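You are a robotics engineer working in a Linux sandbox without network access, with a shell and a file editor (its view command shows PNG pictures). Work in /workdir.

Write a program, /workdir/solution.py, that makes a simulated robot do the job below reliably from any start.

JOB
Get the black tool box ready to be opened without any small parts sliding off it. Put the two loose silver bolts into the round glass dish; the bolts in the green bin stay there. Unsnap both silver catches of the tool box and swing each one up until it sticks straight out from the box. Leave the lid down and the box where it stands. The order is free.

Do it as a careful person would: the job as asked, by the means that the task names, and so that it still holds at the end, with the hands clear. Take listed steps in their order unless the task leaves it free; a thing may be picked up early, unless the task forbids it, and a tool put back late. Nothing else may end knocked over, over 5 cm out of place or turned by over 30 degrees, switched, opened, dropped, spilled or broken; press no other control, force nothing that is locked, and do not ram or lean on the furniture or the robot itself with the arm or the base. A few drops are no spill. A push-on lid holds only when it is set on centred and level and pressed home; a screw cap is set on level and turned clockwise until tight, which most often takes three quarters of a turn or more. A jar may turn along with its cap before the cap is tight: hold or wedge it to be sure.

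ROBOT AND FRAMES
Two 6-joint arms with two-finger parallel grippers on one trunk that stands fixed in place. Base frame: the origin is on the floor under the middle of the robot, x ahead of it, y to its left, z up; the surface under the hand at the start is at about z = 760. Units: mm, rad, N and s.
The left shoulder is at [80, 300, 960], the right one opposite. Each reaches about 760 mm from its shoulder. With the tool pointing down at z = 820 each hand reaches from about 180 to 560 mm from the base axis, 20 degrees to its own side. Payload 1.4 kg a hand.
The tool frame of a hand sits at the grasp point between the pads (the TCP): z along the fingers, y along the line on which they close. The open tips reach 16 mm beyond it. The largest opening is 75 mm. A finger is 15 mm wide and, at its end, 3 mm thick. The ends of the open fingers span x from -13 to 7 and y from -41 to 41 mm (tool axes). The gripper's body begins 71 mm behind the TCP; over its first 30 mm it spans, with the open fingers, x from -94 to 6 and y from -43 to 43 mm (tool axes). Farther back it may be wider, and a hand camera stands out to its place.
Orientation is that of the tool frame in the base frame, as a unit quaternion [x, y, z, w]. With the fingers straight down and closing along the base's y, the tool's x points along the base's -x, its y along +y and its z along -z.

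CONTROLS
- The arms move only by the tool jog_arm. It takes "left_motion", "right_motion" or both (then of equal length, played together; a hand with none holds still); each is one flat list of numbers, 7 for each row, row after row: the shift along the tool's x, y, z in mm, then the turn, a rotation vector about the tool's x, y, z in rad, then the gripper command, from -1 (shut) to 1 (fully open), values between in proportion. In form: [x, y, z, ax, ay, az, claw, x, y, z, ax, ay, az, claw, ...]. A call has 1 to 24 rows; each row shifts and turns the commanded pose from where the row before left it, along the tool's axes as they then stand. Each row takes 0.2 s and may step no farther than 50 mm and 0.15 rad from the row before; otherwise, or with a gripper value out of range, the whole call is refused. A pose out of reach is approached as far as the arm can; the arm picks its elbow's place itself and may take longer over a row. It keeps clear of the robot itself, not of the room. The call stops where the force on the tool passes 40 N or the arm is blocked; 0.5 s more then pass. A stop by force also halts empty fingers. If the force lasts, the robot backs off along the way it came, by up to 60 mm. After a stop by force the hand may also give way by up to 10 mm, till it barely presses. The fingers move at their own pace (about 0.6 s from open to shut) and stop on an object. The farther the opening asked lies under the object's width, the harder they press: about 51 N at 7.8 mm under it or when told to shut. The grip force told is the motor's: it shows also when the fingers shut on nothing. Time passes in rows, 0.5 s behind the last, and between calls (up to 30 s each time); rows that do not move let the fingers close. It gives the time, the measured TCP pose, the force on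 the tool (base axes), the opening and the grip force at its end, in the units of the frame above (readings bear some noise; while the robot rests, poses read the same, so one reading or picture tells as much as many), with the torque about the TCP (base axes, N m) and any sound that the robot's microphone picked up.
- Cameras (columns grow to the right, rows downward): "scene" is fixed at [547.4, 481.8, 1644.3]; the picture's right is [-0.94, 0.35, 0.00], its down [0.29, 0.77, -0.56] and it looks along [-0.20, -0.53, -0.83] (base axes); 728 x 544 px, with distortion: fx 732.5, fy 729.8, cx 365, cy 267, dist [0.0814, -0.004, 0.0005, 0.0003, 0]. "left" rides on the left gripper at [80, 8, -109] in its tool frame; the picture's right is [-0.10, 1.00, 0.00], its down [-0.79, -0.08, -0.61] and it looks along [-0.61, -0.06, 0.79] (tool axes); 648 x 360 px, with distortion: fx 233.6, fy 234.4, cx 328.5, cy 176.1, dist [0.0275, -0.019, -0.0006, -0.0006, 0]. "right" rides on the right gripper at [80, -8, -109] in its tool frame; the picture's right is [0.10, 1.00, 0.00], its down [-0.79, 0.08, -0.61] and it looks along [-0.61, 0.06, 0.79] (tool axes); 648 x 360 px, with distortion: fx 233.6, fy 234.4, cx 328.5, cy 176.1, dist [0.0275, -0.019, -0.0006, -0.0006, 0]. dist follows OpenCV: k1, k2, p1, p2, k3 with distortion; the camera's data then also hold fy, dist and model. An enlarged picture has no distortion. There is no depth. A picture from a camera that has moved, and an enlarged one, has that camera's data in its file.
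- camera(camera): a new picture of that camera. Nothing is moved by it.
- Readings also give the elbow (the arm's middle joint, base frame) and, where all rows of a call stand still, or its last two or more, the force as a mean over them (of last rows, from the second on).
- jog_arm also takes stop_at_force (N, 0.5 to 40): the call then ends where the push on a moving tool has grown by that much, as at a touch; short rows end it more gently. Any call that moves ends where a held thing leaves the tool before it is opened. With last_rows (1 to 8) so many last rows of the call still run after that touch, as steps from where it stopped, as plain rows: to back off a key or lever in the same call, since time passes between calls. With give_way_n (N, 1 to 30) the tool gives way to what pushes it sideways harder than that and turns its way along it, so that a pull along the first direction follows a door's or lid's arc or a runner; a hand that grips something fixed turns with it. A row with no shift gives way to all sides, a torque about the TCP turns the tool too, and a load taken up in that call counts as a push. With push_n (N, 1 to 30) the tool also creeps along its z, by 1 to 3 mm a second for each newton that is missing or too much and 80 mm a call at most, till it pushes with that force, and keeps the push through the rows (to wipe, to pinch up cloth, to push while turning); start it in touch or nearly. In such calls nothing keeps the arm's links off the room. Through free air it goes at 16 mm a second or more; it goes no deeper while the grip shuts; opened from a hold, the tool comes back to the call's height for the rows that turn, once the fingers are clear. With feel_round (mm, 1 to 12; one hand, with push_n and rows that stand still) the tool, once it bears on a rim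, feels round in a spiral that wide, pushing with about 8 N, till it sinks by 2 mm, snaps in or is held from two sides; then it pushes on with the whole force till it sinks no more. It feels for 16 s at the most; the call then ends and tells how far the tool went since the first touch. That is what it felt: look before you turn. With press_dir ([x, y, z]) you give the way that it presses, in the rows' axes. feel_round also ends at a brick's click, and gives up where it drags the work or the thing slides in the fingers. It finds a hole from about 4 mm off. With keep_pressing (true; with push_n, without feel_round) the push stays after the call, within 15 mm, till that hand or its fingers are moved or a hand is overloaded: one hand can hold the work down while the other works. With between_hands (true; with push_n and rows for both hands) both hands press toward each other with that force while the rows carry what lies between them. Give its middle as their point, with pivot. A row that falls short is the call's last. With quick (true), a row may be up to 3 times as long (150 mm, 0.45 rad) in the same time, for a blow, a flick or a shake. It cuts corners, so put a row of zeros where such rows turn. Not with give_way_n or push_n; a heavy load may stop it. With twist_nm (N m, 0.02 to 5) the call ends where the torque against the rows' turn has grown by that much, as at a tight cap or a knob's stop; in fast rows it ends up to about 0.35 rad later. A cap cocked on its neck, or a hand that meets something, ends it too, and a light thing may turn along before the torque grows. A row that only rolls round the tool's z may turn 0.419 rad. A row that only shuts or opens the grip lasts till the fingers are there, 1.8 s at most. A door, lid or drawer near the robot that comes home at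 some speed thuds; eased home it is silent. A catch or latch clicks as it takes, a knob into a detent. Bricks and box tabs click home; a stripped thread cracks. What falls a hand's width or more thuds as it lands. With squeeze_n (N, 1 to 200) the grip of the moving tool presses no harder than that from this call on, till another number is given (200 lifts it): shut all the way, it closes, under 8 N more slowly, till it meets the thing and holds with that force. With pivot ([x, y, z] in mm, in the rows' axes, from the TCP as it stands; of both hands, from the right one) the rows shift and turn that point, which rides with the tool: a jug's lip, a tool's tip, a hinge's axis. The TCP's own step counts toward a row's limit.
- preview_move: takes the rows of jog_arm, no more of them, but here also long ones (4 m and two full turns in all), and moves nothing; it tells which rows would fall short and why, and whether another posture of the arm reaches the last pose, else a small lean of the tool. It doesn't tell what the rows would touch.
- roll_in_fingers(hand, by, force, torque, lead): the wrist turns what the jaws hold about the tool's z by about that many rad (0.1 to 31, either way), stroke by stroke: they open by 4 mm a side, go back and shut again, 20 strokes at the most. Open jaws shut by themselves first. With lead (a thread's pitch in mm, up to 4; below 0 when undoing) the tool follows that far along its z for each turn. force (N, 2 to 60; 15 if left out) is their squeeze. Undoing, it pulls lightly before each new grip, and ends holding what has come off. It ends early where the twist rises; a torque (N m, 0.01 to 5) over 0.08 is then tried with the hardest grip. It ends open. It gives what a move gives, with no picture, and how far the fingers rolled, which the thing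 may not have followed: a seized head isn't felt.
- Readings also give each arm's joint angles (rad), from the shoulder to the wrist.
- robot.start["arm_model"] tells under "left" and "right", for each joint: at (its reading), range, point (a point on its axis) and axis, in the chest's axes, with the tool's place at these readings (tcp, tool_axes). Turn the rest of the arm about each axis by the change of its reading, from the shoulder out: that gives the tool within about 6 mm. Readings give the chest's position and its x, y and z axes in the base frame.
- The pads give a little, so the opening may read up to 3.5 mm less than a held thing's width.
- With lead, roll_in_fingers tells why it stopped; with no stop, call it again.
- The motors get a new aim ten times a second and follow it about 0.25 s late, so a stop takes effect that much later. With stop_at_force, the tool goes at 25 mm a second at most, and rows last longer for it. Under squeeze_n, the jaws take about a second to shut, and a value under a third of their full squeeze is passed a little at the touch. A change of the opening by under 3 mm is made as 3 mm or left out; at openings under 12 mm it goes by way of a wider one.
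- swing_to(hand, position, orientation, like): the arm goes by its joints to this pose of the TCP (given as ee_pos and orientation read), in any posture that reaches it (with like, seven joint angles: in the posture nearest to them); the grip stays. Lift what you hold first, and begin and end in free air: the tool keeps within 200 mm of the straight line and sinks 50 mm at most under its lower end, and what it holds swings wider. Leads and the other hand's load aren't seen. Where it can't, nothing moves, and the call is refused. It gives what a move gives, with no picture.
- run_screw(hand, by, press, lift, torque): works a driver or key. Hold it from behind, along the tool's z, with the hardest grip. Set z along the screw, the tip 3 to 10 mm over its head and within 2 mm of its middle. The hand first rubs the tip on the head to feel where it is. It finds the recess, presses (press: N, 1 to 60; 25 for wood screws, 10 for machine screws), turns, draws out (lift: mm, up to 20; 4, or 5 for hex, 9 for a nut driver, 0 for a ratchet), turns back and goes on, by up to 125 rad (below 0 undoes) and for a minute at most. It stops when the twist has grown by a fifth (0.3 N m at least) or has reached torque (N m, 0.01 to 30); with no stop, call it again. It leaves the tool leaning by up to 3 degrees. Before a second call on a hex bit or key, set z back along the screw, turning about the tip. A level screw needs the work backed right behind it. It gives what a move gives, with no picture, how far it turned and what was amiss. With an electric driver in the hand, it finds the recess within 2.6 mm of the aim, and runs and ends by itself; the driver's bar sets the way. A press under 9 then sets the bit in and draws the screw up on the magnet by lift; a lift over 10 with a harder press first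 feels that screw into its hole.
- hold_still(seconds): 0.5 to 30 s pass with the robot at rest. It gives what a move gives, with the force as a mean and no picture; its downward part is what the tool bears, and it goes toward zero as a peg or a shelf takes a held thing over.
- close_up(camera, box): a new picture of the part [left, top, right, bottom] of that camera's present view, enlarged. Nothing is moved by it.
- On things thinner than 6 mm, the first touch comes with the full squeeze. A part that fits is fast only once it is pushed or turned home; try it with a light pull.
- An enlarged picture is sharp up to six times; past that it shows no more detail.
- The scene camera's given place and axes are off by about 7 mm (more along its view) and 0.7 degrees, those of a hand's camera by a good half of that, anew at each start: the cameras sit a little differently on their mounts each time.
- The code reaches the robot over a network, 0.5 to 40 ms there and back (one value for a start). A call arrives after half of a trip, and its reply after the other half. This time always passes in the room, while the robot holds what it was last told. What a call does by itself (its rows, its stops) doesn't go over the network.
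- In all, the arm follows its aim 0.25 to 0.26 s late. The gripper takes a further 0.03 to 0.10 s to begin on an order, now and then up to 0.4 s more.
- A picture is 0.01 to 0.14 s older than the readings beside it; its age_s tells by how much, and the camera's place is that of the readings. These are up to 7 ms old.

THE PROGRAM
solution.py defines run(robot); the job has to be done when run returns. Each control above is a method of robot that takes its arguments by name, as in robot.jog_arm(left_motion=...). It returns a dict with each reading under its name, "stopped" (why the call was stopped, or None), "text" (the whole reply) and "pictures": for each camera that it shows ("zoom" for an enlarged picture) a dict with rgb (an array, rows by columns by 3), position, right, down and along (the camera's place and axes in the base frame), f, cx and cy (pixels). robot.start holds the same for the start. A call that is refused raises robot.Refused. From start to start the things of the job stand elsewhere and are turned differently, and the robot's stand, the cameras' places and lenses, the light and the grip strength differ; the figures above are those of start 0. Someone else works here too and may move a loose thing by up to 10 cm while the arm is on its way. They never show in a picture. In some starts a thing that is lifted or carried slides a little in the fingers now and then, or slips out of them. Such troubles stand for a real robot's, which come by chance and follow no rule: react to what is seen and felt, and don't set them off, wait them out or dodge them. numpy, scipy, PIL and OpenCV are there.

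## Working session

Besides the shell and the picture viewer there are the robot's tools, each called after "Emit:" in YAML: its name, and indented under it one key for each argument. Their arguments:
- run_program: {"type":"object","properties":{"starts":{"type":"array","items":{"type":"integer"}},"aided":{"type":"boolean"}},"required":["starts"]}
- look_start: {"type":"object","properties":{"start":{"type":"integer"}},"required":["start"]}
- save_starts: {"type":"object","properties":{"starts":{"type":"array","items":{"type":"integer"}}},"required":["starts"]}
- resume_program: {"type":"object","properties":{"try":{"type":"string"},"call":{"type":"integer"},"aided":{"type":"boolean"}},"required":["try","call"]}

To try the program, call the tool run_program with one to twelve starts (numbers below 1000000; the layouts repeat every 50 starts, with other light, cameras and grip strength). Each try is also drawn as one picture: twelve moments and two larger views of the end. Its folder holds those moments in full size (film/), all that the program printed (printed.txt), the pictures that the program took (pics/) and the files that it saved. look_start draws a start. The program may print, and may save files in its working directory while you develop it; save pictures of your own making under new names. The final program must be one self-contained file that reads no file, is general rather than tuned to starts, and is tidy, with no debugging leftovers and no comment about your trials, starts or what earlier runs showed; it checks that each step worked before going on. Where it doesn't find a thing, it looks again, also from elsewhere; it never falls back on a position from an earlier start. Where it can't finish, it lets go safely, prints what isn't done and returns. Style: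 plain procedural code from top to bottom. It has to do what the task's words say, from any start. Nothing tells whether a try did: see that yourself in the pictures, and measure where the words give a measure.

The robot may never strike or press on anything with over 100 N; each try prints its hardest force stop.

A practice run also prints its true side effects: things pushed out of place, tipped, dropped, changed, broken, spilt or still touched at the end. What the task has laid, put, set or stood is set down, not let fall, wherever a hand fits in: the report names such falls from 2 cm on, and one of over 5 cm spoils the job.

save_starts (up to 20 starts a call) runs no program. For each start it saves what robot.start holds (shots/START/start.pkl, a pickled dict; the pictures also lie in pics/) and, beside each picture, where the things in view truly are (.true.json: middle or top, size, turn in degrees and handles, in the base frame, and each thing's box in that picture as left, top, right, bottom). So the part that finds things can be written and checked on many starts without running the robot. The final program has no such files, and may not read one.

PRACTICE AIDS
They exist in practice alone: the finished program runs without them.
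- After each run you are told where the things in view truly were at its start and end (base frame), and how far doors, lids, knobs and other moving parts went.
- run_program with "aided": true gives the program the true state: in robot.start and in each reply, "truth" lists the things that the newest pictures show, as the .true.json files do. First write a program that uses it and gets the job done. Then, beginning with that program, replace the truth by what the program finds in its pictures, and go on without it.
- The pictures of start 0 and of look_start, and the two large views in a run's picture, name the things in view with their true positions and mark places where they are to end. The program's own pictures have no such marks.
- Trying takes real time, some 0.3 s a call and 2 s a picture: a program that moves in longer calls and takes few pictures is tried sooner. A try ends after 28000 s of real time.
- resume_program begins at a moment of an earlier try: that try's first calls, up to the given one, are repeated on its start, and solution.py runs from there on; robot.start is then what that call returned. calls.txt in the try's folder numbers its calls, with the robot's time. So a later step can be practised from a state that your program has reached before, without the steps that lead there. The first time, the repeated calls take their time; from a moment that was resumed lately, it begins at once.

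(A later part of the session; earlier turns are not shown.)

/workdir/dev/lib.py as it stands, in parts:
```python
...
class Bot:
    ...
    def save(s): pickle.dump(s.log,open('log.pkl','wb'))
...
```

View /workdir/runs/044_start43/film.png

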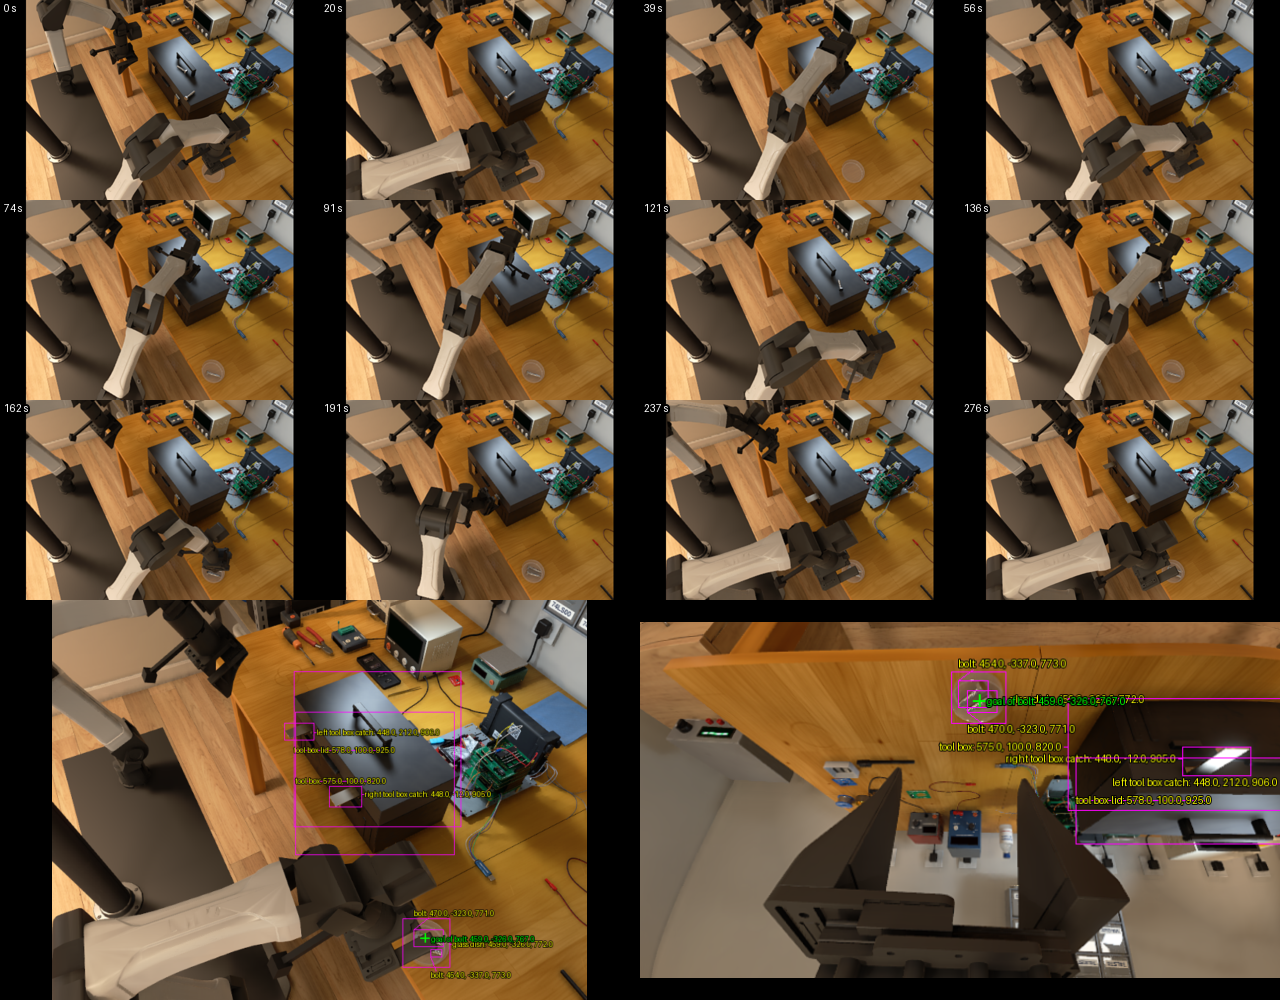

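```bash
cd /workdir && python3 - <<'E'
from PIL import Image, ImageDraw
d='runs/044_start43/pics/'
names=['019_zoom','052_zoom','070_zoom','107_zoom','056_right','074_right','087_right','111_right','137_zoom']
W,H=520,380
im=Image.new('RGB',(W*3,H*3))
for i,n in enumerate(names):
    p=Image.open(d+n+'.png').convert('RGB'); p.thumbnail((W,H))
    ImageDraw.Draw(p).text((4,4),n,fill=(255,255,0))
    im.paste(p,((i%3)*W,(i//3)*H))
im.save('/tmp/s43.png')
# end views of all ten
im=Image.new('RGB',(640*2,400*3))
import glob
for k,grp in enumerate([range(40,45),range(45,50)]):
    im=Image.new('RGB',(1280,400*5))
    for j,s in enumerate(grp):
        f=Image.open(f'runs/044_start{s}/film.png').convert('RGB').crop((0,600,1280,1000))
        ImageDraw.Draw(f).text((4,4),str(s),fill=(255,255,0))
        im.paste(f,(0,400*j))
    im.save(f'/tmp/ends{k}.png')
E
```

```text
(no output)
```

View /tmp/s43.png

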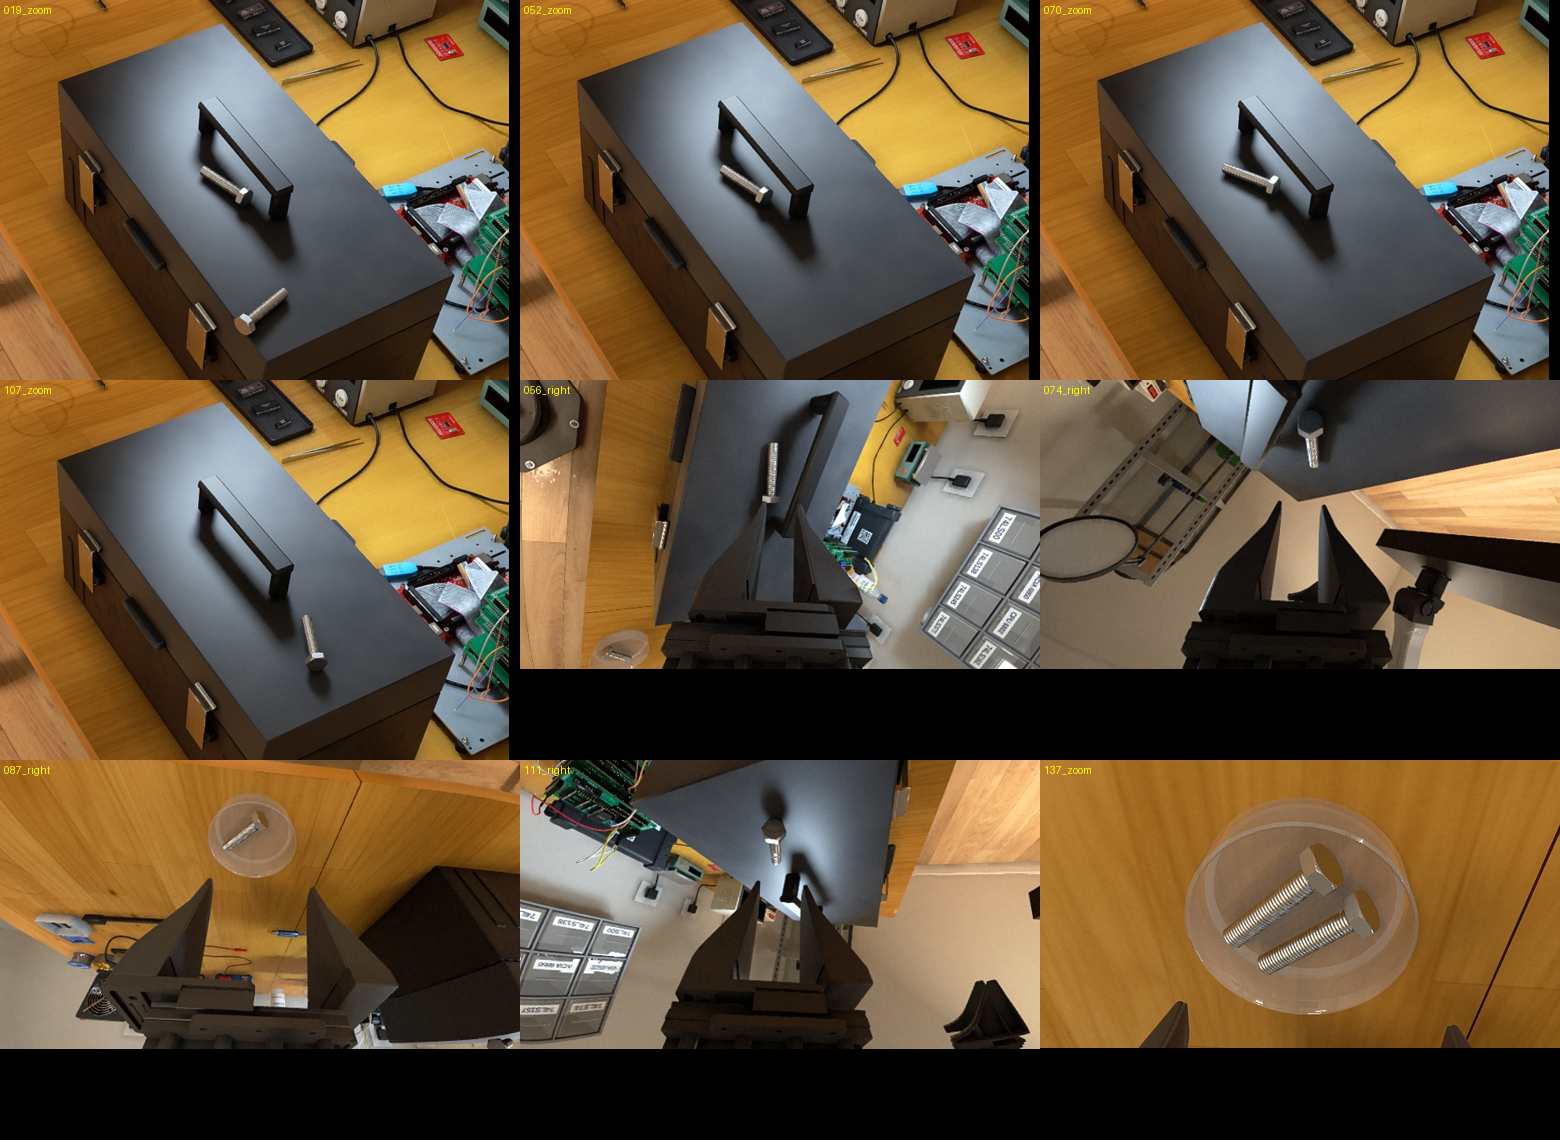

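View /tmp/ends0.png

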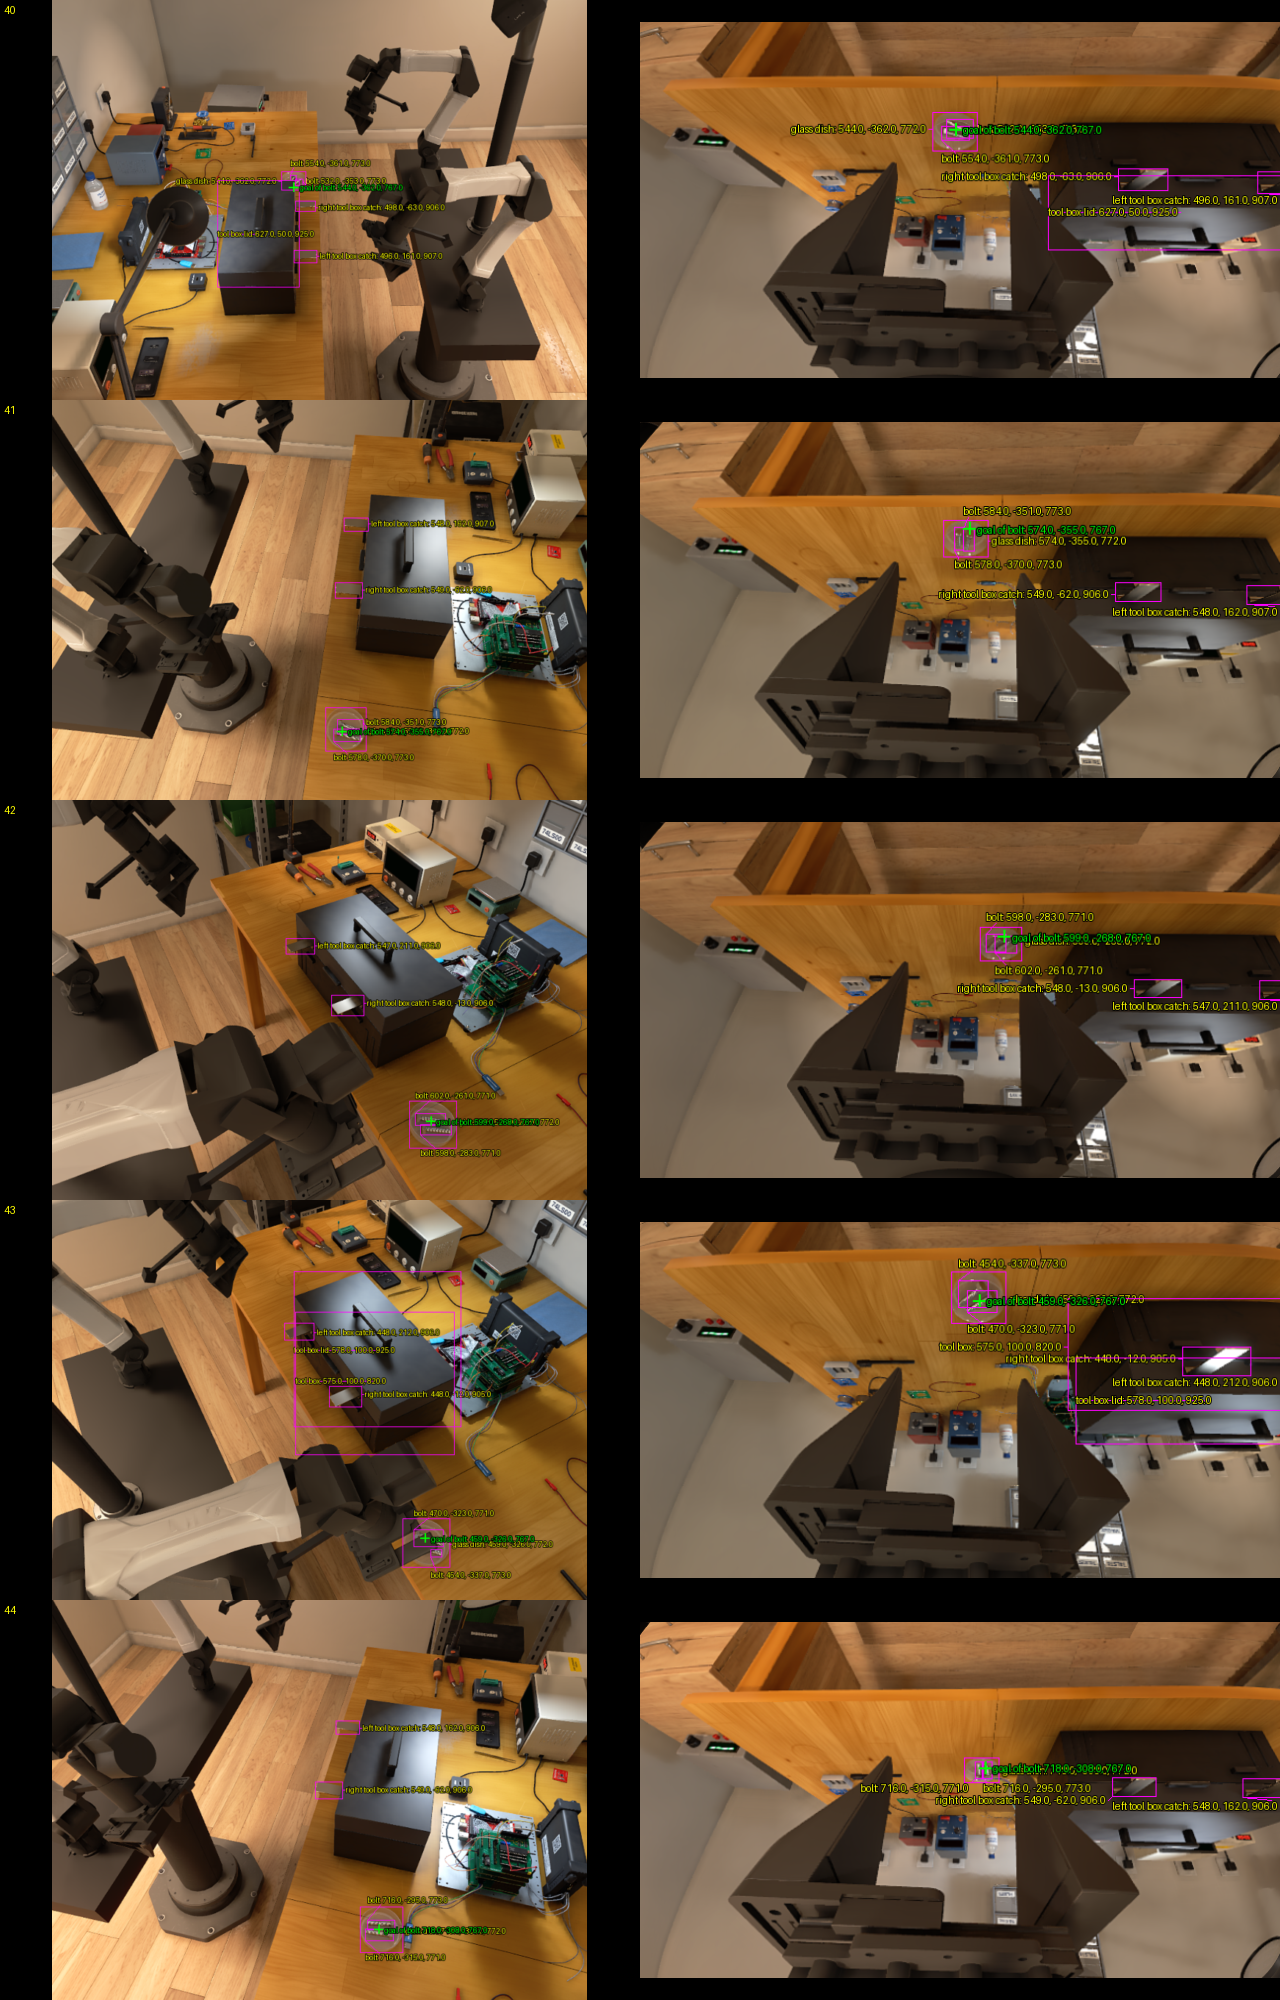

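View /tmp/ends1.png

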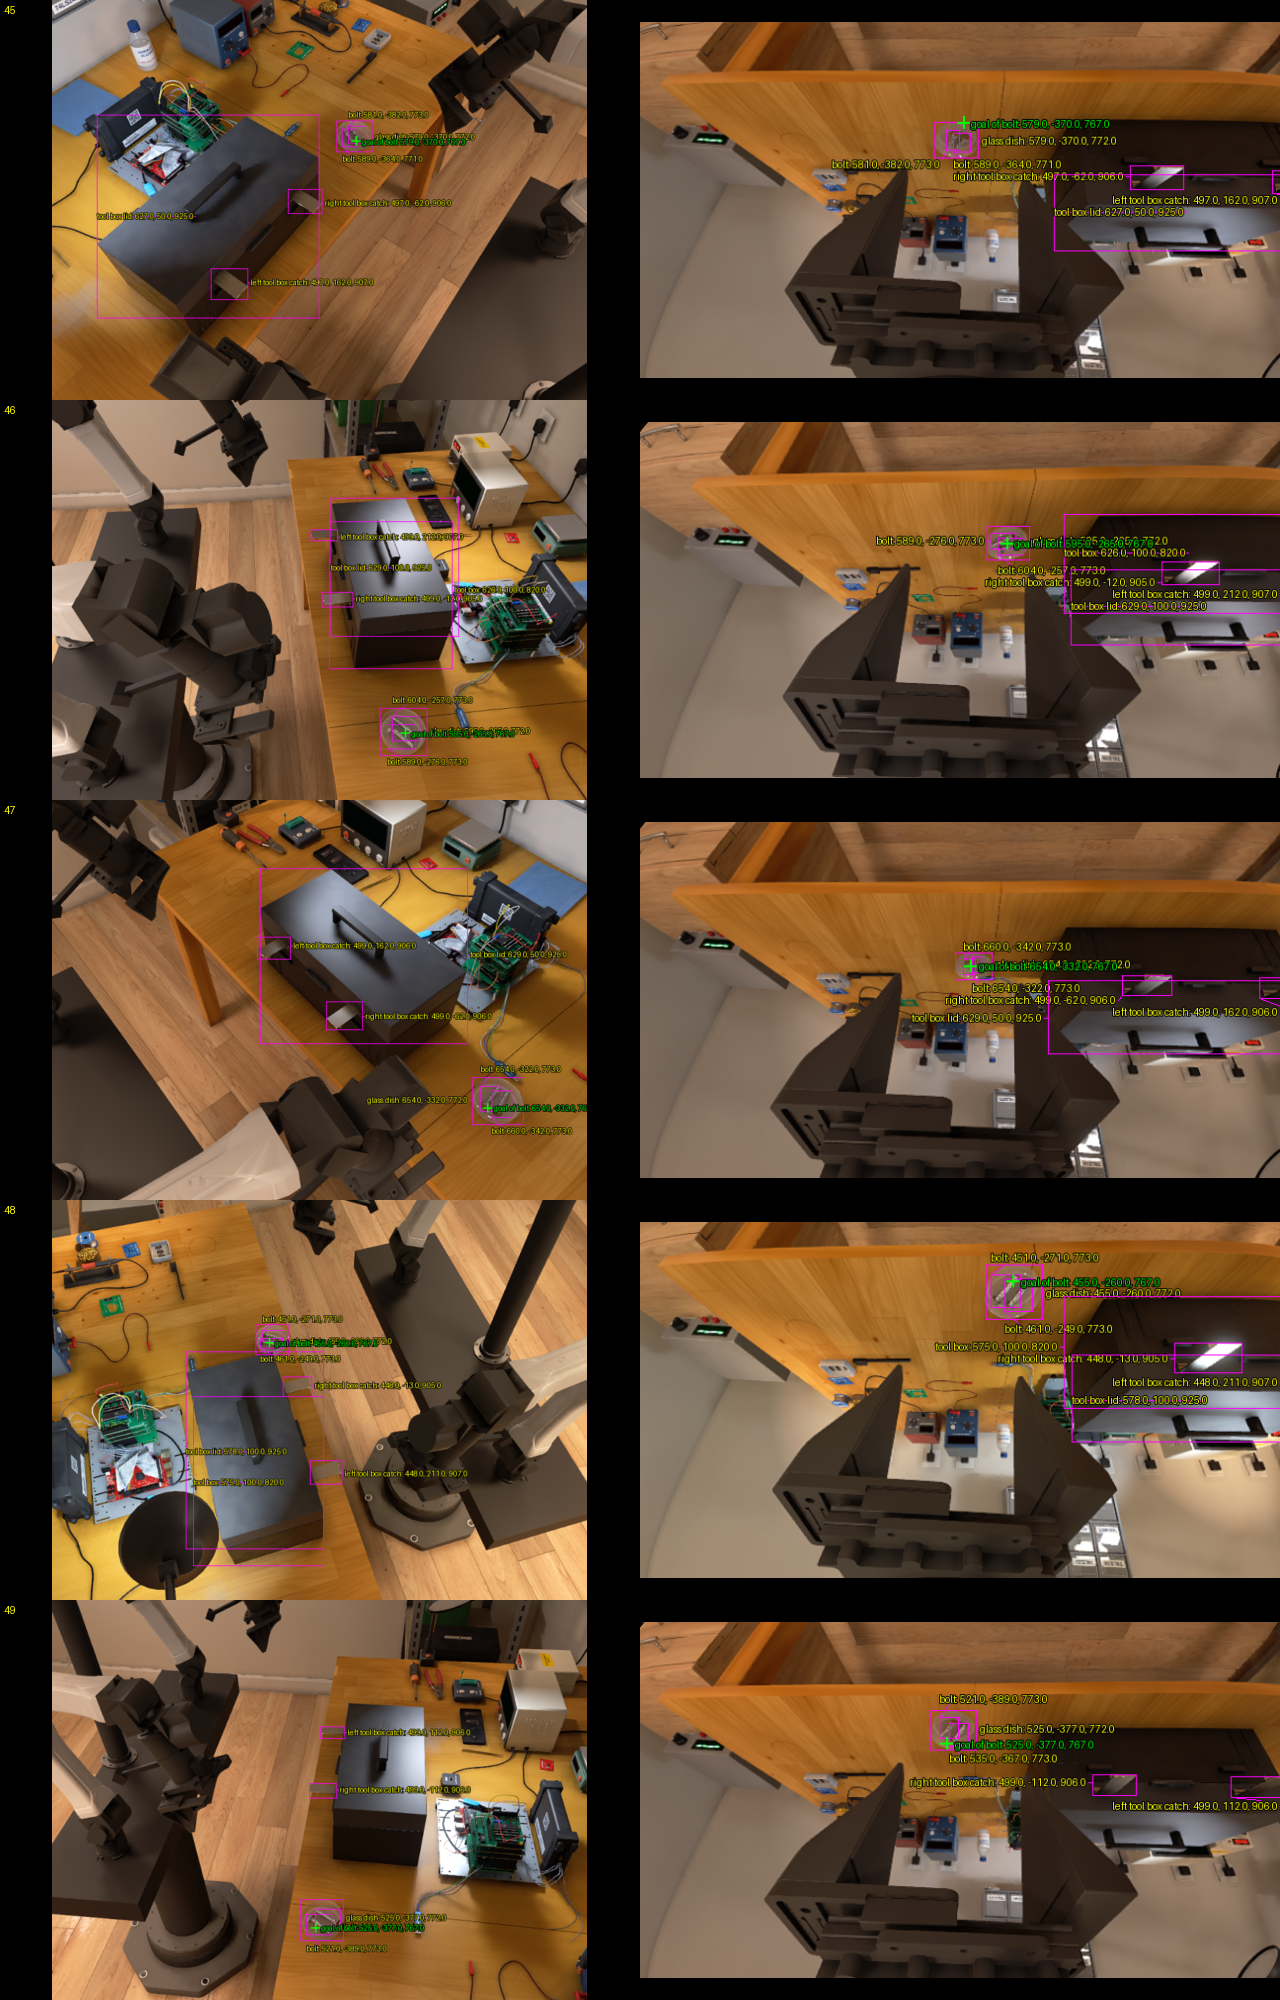

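```bash
cd /workdir && for s in 42 47 48; do echo "== $s"; ls runs/044_start$s/pics/*.png | xargs -n1 basename | sed 's/.png//' | tr '\n' ' '; echo; done; grep -n "^def " task.py; sed -n '/^def run/,$p' solution.py
```

```text
== 42
000_left 000_right 000_scene 003_right 007_right 010_right 015_right 018_scene 019_zoom 023_right 039_scene 040_zoom 044_right 061_right 078_right 079_zoom 084_scene 085_zoom 089_right 100_scene 101_zoom 105_right 116_scene 117_zoom 121_right 132_right 147_right 148_zoom 153_right 157_right 170_right 173_right 187_right 191_right 207_right 211_left 214_left 218_left 221_left 224_left 240_left 243_left 257_left 
== 47
000_left 000_right 000_scene 003_right 007_right 010_right 015_right 018_scene 019_zoom 023_right 035_right 051_right 052_zoom 056_scene 057_zoom 061_right 062_zoom 066_right 067_zoom 070_right 071_zoom 075_right 076_zoom 082_right 093_scene 094_zoom 098_right 113_right 125_right 126_zoom 132_right 135_right 152_right 155_right 169_right 173_left 177_left 180_left 183_left 187_left 201_left 204_left 219_left 
== 48
000_left 000_right 000_scene 003_right 007_right 010_right 015_right 018_scene 019_zoom 023_right 027_scene 028_zoom 032_right 045_right 059_right 060_zoom 064_scene 065_zoom 069_right 081_scene 082_zoom 086_right 099_right 114_right 115_zoom 121_right 124_right 139_right 142_right 155_right 159_left 163_left 166_left 169_left 173_left 191_left 194_left 208_left 211_left 
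def run(robot):
    job = start_job(robot)
    for step, name in ((move_bolts, "right"), (open_catch, "right"), (open_catch, "left")):
        try:
            step(job, job[name])
        except (Stuck, robot.Refused) as trouble:
            print("Not done:", trouble)
        clear_hand(job, job[name])grep: task.py: No such file or directory
```

View /workdir/runs/044_start42/film.png

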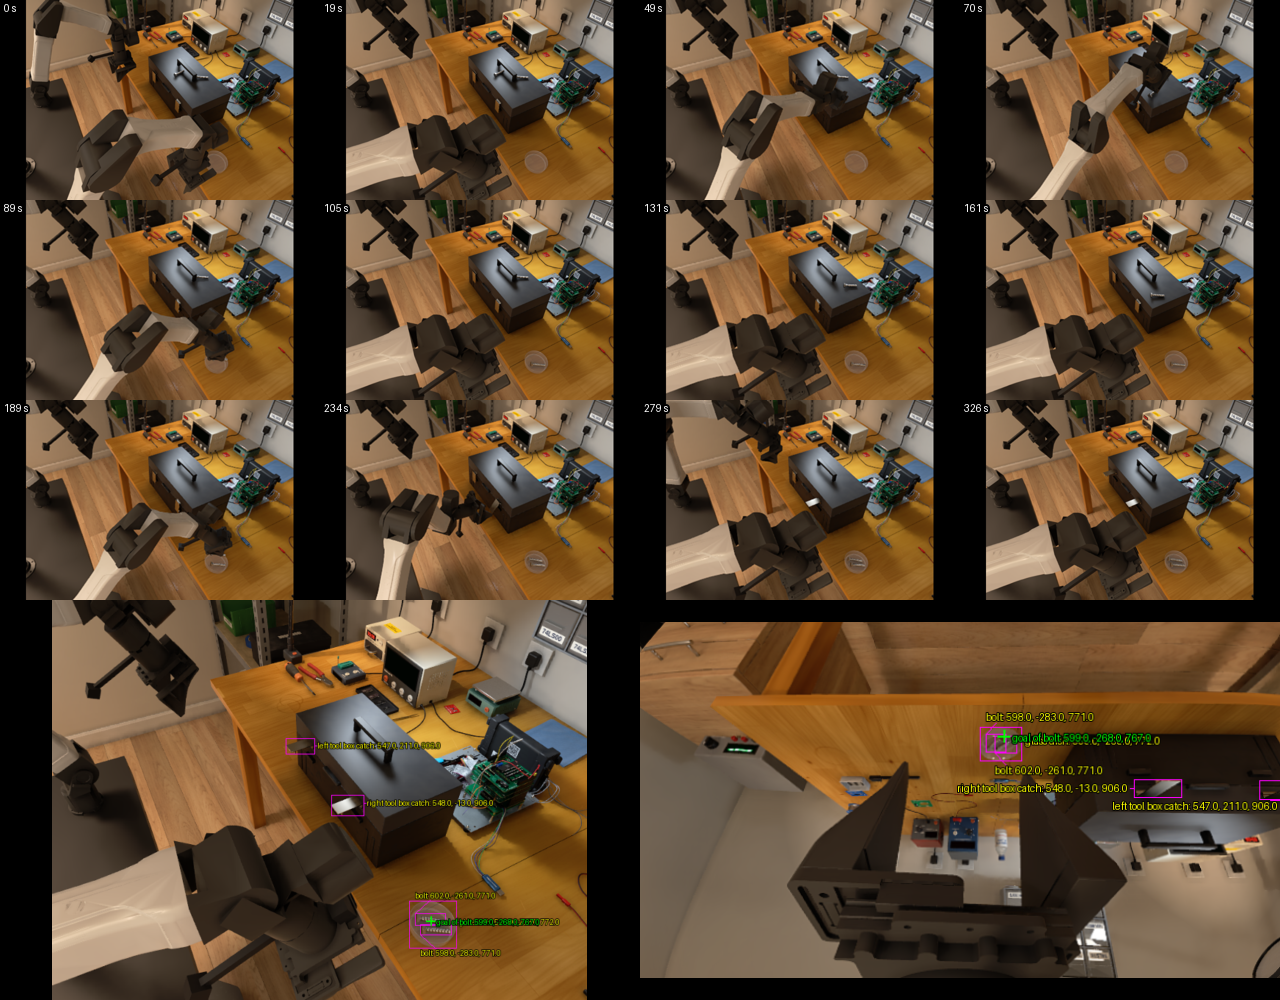

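```bash
cd /workdir && grep -n "^def " solution.py | sed -n '55,200p'; awk '/^def move_bolts/,/^def open_catch/' solution.py | head -120; python3 - <<'E'
from PIL import Image, ImageDraw
rows=[(42,['019_zoom','040_zoom','085_zoom','101_zoom','117_zoom']),(47,['019_zoom','057_zoom','094_zoom','126_zoom']),(48,['019_zoom','028_zoom','065_zoom','082_zoom','115_zoom'])]
W,H=380,300
im=Image.new('RGB',(W*5,H*3))
for j,(s,names) in enumerate(rows):
  for i,n in enumerate(names):
    p=Image.open(f'runs/044_start{s}/pics/{n}.png').convert('RGB'); p.thumbnail((W,H))
    ImageDraw.Draw(p).text((4,4),f'{s} {n}',fill=(255,255,0))
    im.paste(p,(i*W,j*H))
im.save('/tmp/s_more.png')
E
```

```text
586:def hand_view(job, arm, picture):
599:def look(job, arm):
607:def enlarge(job, camera, view, points):
615:def look_closer(job, arm, view, centre, size):
622:def look_at_lid(job):
629:def floor_plan(area, height, step):
635:def surface_hits(view, height):
645:def surface_masks(view, height):
655:def pixels_of(view, points):
660:def scale_at(view, point):
665:def disc(radius):
669:def masked_blur(values, mask, sigma):
674:def metal_evidence(view, mask, scale):
688:def bolt_turn(yaw):
693:def bolt_model(eye):
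717:def prepare_outlines(view, scale):
724:def edge_fit(view, clear, pos, axes, edges, level):
736:def fit_bolt(view, clear, evidence, spot, yaw):
756:def refit_bolt(view, bolt):
772:def match_bolts(view, clear, evidence, area, height, limit):
794:def colourfulness(view, bolt):
803:def find_bolts(view, area, height, limit):
814:def dish_outline(view, centres, margin):
822:def find_dish(view, area):
838:def find_catch_angle(view, side):
853:def short_of(value, wanted, scale):
857:def outward(arm):
861:def bearing_of(arm, point):
866:def reach_cost(arm, pos, axes):
875:def with_costly_part(cost, count, rest_of):
883:def reaching(arm, point, heading, tilt, roll):
888:def plan_view(job, arm, target, radius, distance, heading, tilt, roll):
910:def lid_hidden(job, arm, q):
922:def plan_rest(job, arm):
939:def pinch_pose(bolt, axes, along, aside, opening):
955:def held_place(bolt, pos, axes, along):
962:def tried_before(job, bolt, axes):
968:def plan_pinch(job, arm, bolt):
1001:def plan_drag(job, arm, bolt):
1020:def rake_pose(bolt, axes, along, beyond, opening):
1028:def plan_rake(job, arm, bolt):
1060:def plan_draw(job, arm, bolt):
1092:def plan_hover(job, move):
1116:def bolt_spheres(middle, axis):
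1121:def plan_release(job, arm, place, aside):
1151:def above(arm, pos, axes, height):
1158:def plan_lift(job, arm, pos, axes):
1167:def move_to(job, arm, pose):
1172:def go_home(job, arm):
1178:def look_from(job, arm, target, radius, distance, heading, tilt, roll=0):
1184:def calibrate(job, arm):
1203:def around(point, reach):
1207:def spot_dish(job, view, area):
1220:def locate_dish(job, arm):
1232:def from_dish_centre(job, bolt):
1236:def check_dish(job, arm, expected):
1255:def search_bolt(job, arm):
1269:def find_loose_bolts(job, arm):
1283:def choose_move(job):
1297:def hover_over(job, move):
1313:def close_in(job, arm, pos, axes, height):
1320:def rake_bolt(job, rake):
1333:def draw_through_handle(job, draw):
1352:def slide_bolt(job, move):
1363:def holds_bolt(job, arm):
1371:def take_bolt(job, pinch):
1392:def set_down(job, arm, pos, axes):
1403:def lay_in_dish(job, arm):
1422:def lay_on_lid(job, arm):
1430:def move_bolts(job, arm):
1457:def measure_catch(job, arm):
1472:def swing_catch(job, arm, degrees):
1482:def work_catch(job, arm, angle, shy):
1512:def open_catch(job, arm):
1525:def clear_hand(job, arm):
1533:def run(robot):
def move_bolts(job, arm):
    """Get the two loose bolts into the dish."""
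    calibrate(job, arm)
    go_home(job, job["left"])
    locate_dish(job, arm)
    for _ in range(16):
        job["bolts"] = find_loose_bolts(job, arm) if len(job["laid"]) < 2 else []
        if not job["bolts"]:
            break
        move = choose_move(job)
        if not move["arm"]["calibrated"]:
            calibrate(job, move["arm"])
        elif hover_over(job, move):
            if move["kind"] != "pinch":
                slide_bolt(job, move)
            elif take_bolt(job, move):
                if move["arm"] is arm:
                    lay_in_dish(job, arm)
                    check_dish(job, arm, len(job["laid"]) + 1)
                else:
                    lay_on_lid(job, move["arm"])
        go_home(job, move["arm"])
    if len(job["laid"]) < 2:
        raise Stuck("the dish holds %d of the two bolts" % len(job["laid"]))


# ---------------------------------------------------------------- the catches
def measure_catch(job, arm):
    """Note the angle of the catch on an arm's side, looking from other places if the first is not clear."""
    side, best = arm["name"], (0.0, 0.0)
    for swing, tilt in ((25, 42), (40, 35), (10, 48)):
        view = look_from(job, arm, catch_point(side, 45, np.array([0, 0, -25])), 10, 250, -swing * outward(arm), tilt)
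        if view:
            best = max(best, find_catch_angle(view, side), key=lambda fit: fit[1])
        if best[1] > 0.55:
            break
    if best[1] < 0.35:
        raise Stuck("the %s catch is not to be seen" % side)
    job["catches"][side] = best[0]
    return best[0]


def swing_catch(job, arm, degrees):
    """Turn the hand, with the catch in it, about the catch's hinge."""
    hinge = catch_point(arm["name"], 0, np.zeros(3))
    pos, axes = pose_at(arm, arm["aim"] - arm["lead"])
    spins = turn(1, np.radians(np.linspace(0, degrees, 2 + int(abs(degrees) / 3.5))[1:]))
    path, reached = solve(arm, hinge + spins @ (pos - hinge), spins @ axes)
    if reached[0]:
        play(job, arm, path[np.logical_and.accumulate(reached)] + arm["lead"])


def work_catch(job, arm, angle, shy):
    """Take the catch by its sides and swing it up as far as the hand can in one go; False if the grip missed."""
    side, snapped = arm["name"], angle < 12
    tilts = np.arange(72 if snapped else 80, 55, -2)
    axes = facing(0, tilts)
    if snapped:
        pos = np.array([-106.8 - 0.5 * shy, CATCH_Y[side], 77.5 - shy]) - 16 * axes[..., 2]
    else:
        pos = catch_point(side, angle, np.array([-9.5, 0, -50])) - 6 * axes[..., 2]
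    k = (solve(arm, pos, axes)[1] & solve(arm, pos - 55 * axes[..., 2], axes)[1]).argmax()
    pos, axes, tilt = pos[k], axes[k], tilts[k]
    if not travel(job, arm, pos - 55 * axes[:, 2], axes, 54):
        return False
    look(job, arm)
    for back in (25, 0):
        glide(job, arm, pos - back * axes[:, 2], axes, 8)
        trim(job, arm, pos - back * axes[:, 2], axes)
    set_opening(job, arm, 0)
    gripped = 25 < opening_of(job, arm) < 34
    if gripped:
        # The arm trails its command, so it is sent a degree farther than straight out.
        degrees = 35 if snapped else min(91 - angle, tilt - 15)
        swing_catch(job, arm, degrees)
        job["catches"][side] = angle + degrees
    set_opening(job, arm, 54)
    pos, axes = hand_pose(job, arm)
    glide(job, arm, pos - 50 * axes[:, 2] - [15, 0, 0], axes, 12)
    return gripped


def open_catch(job, arm):
```

View /tmp/s_more.png

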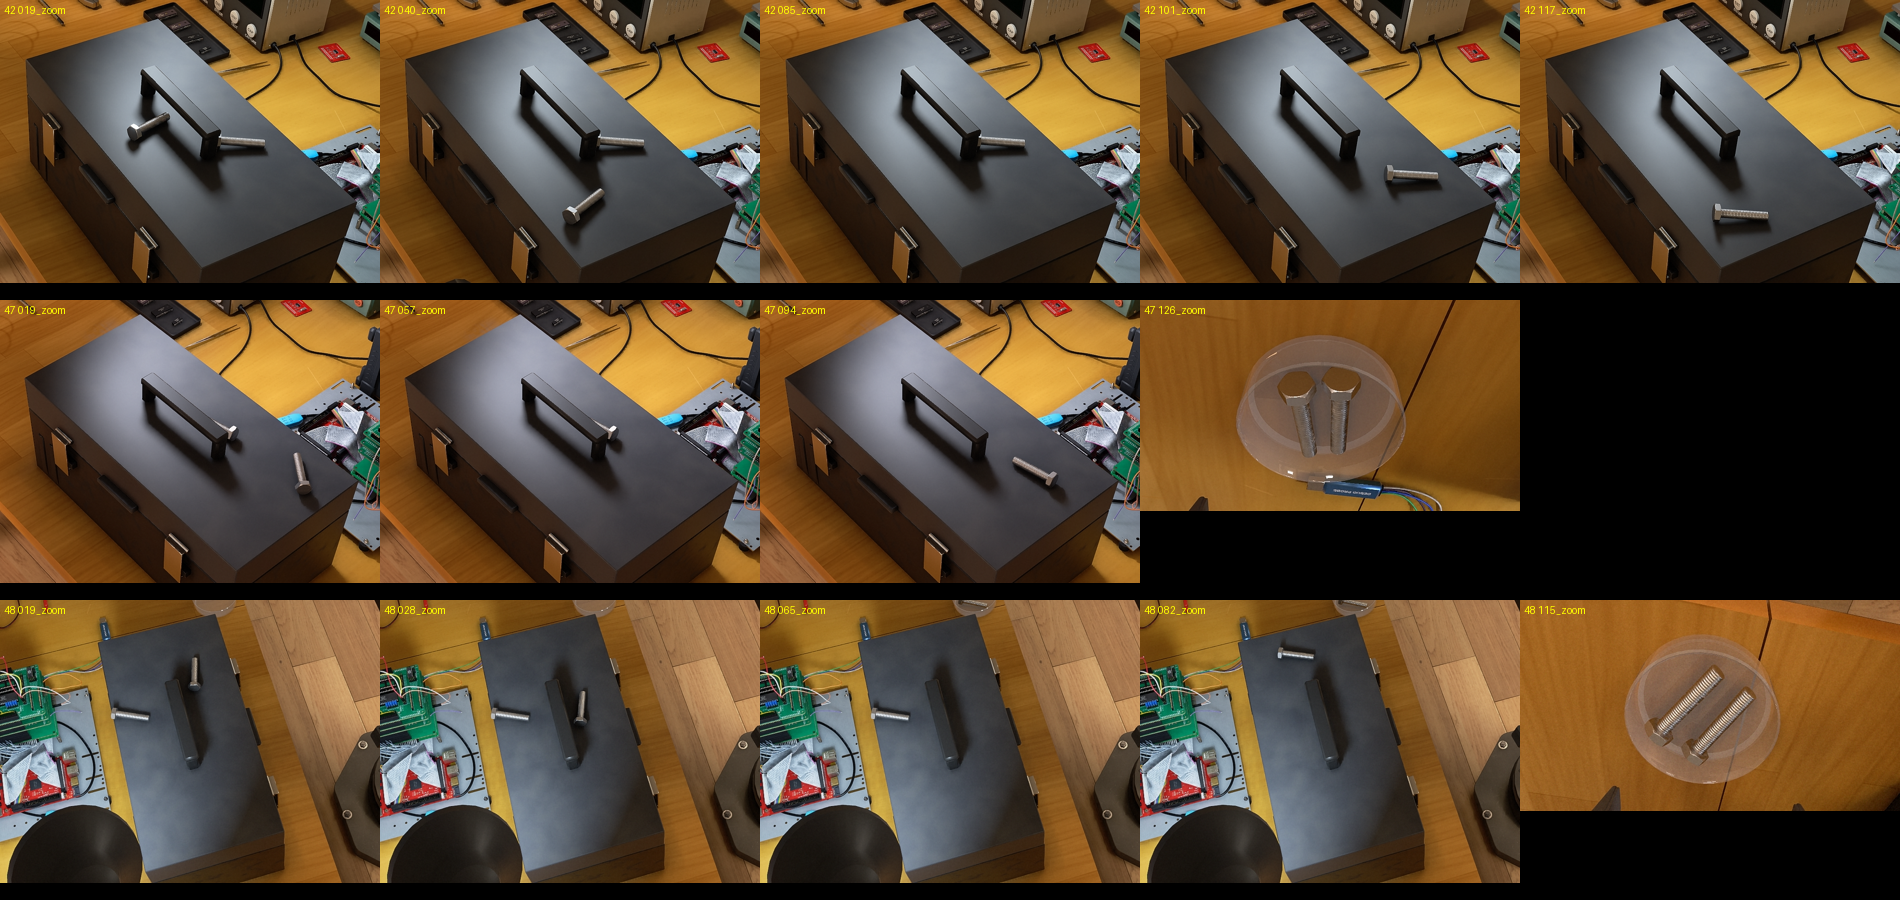

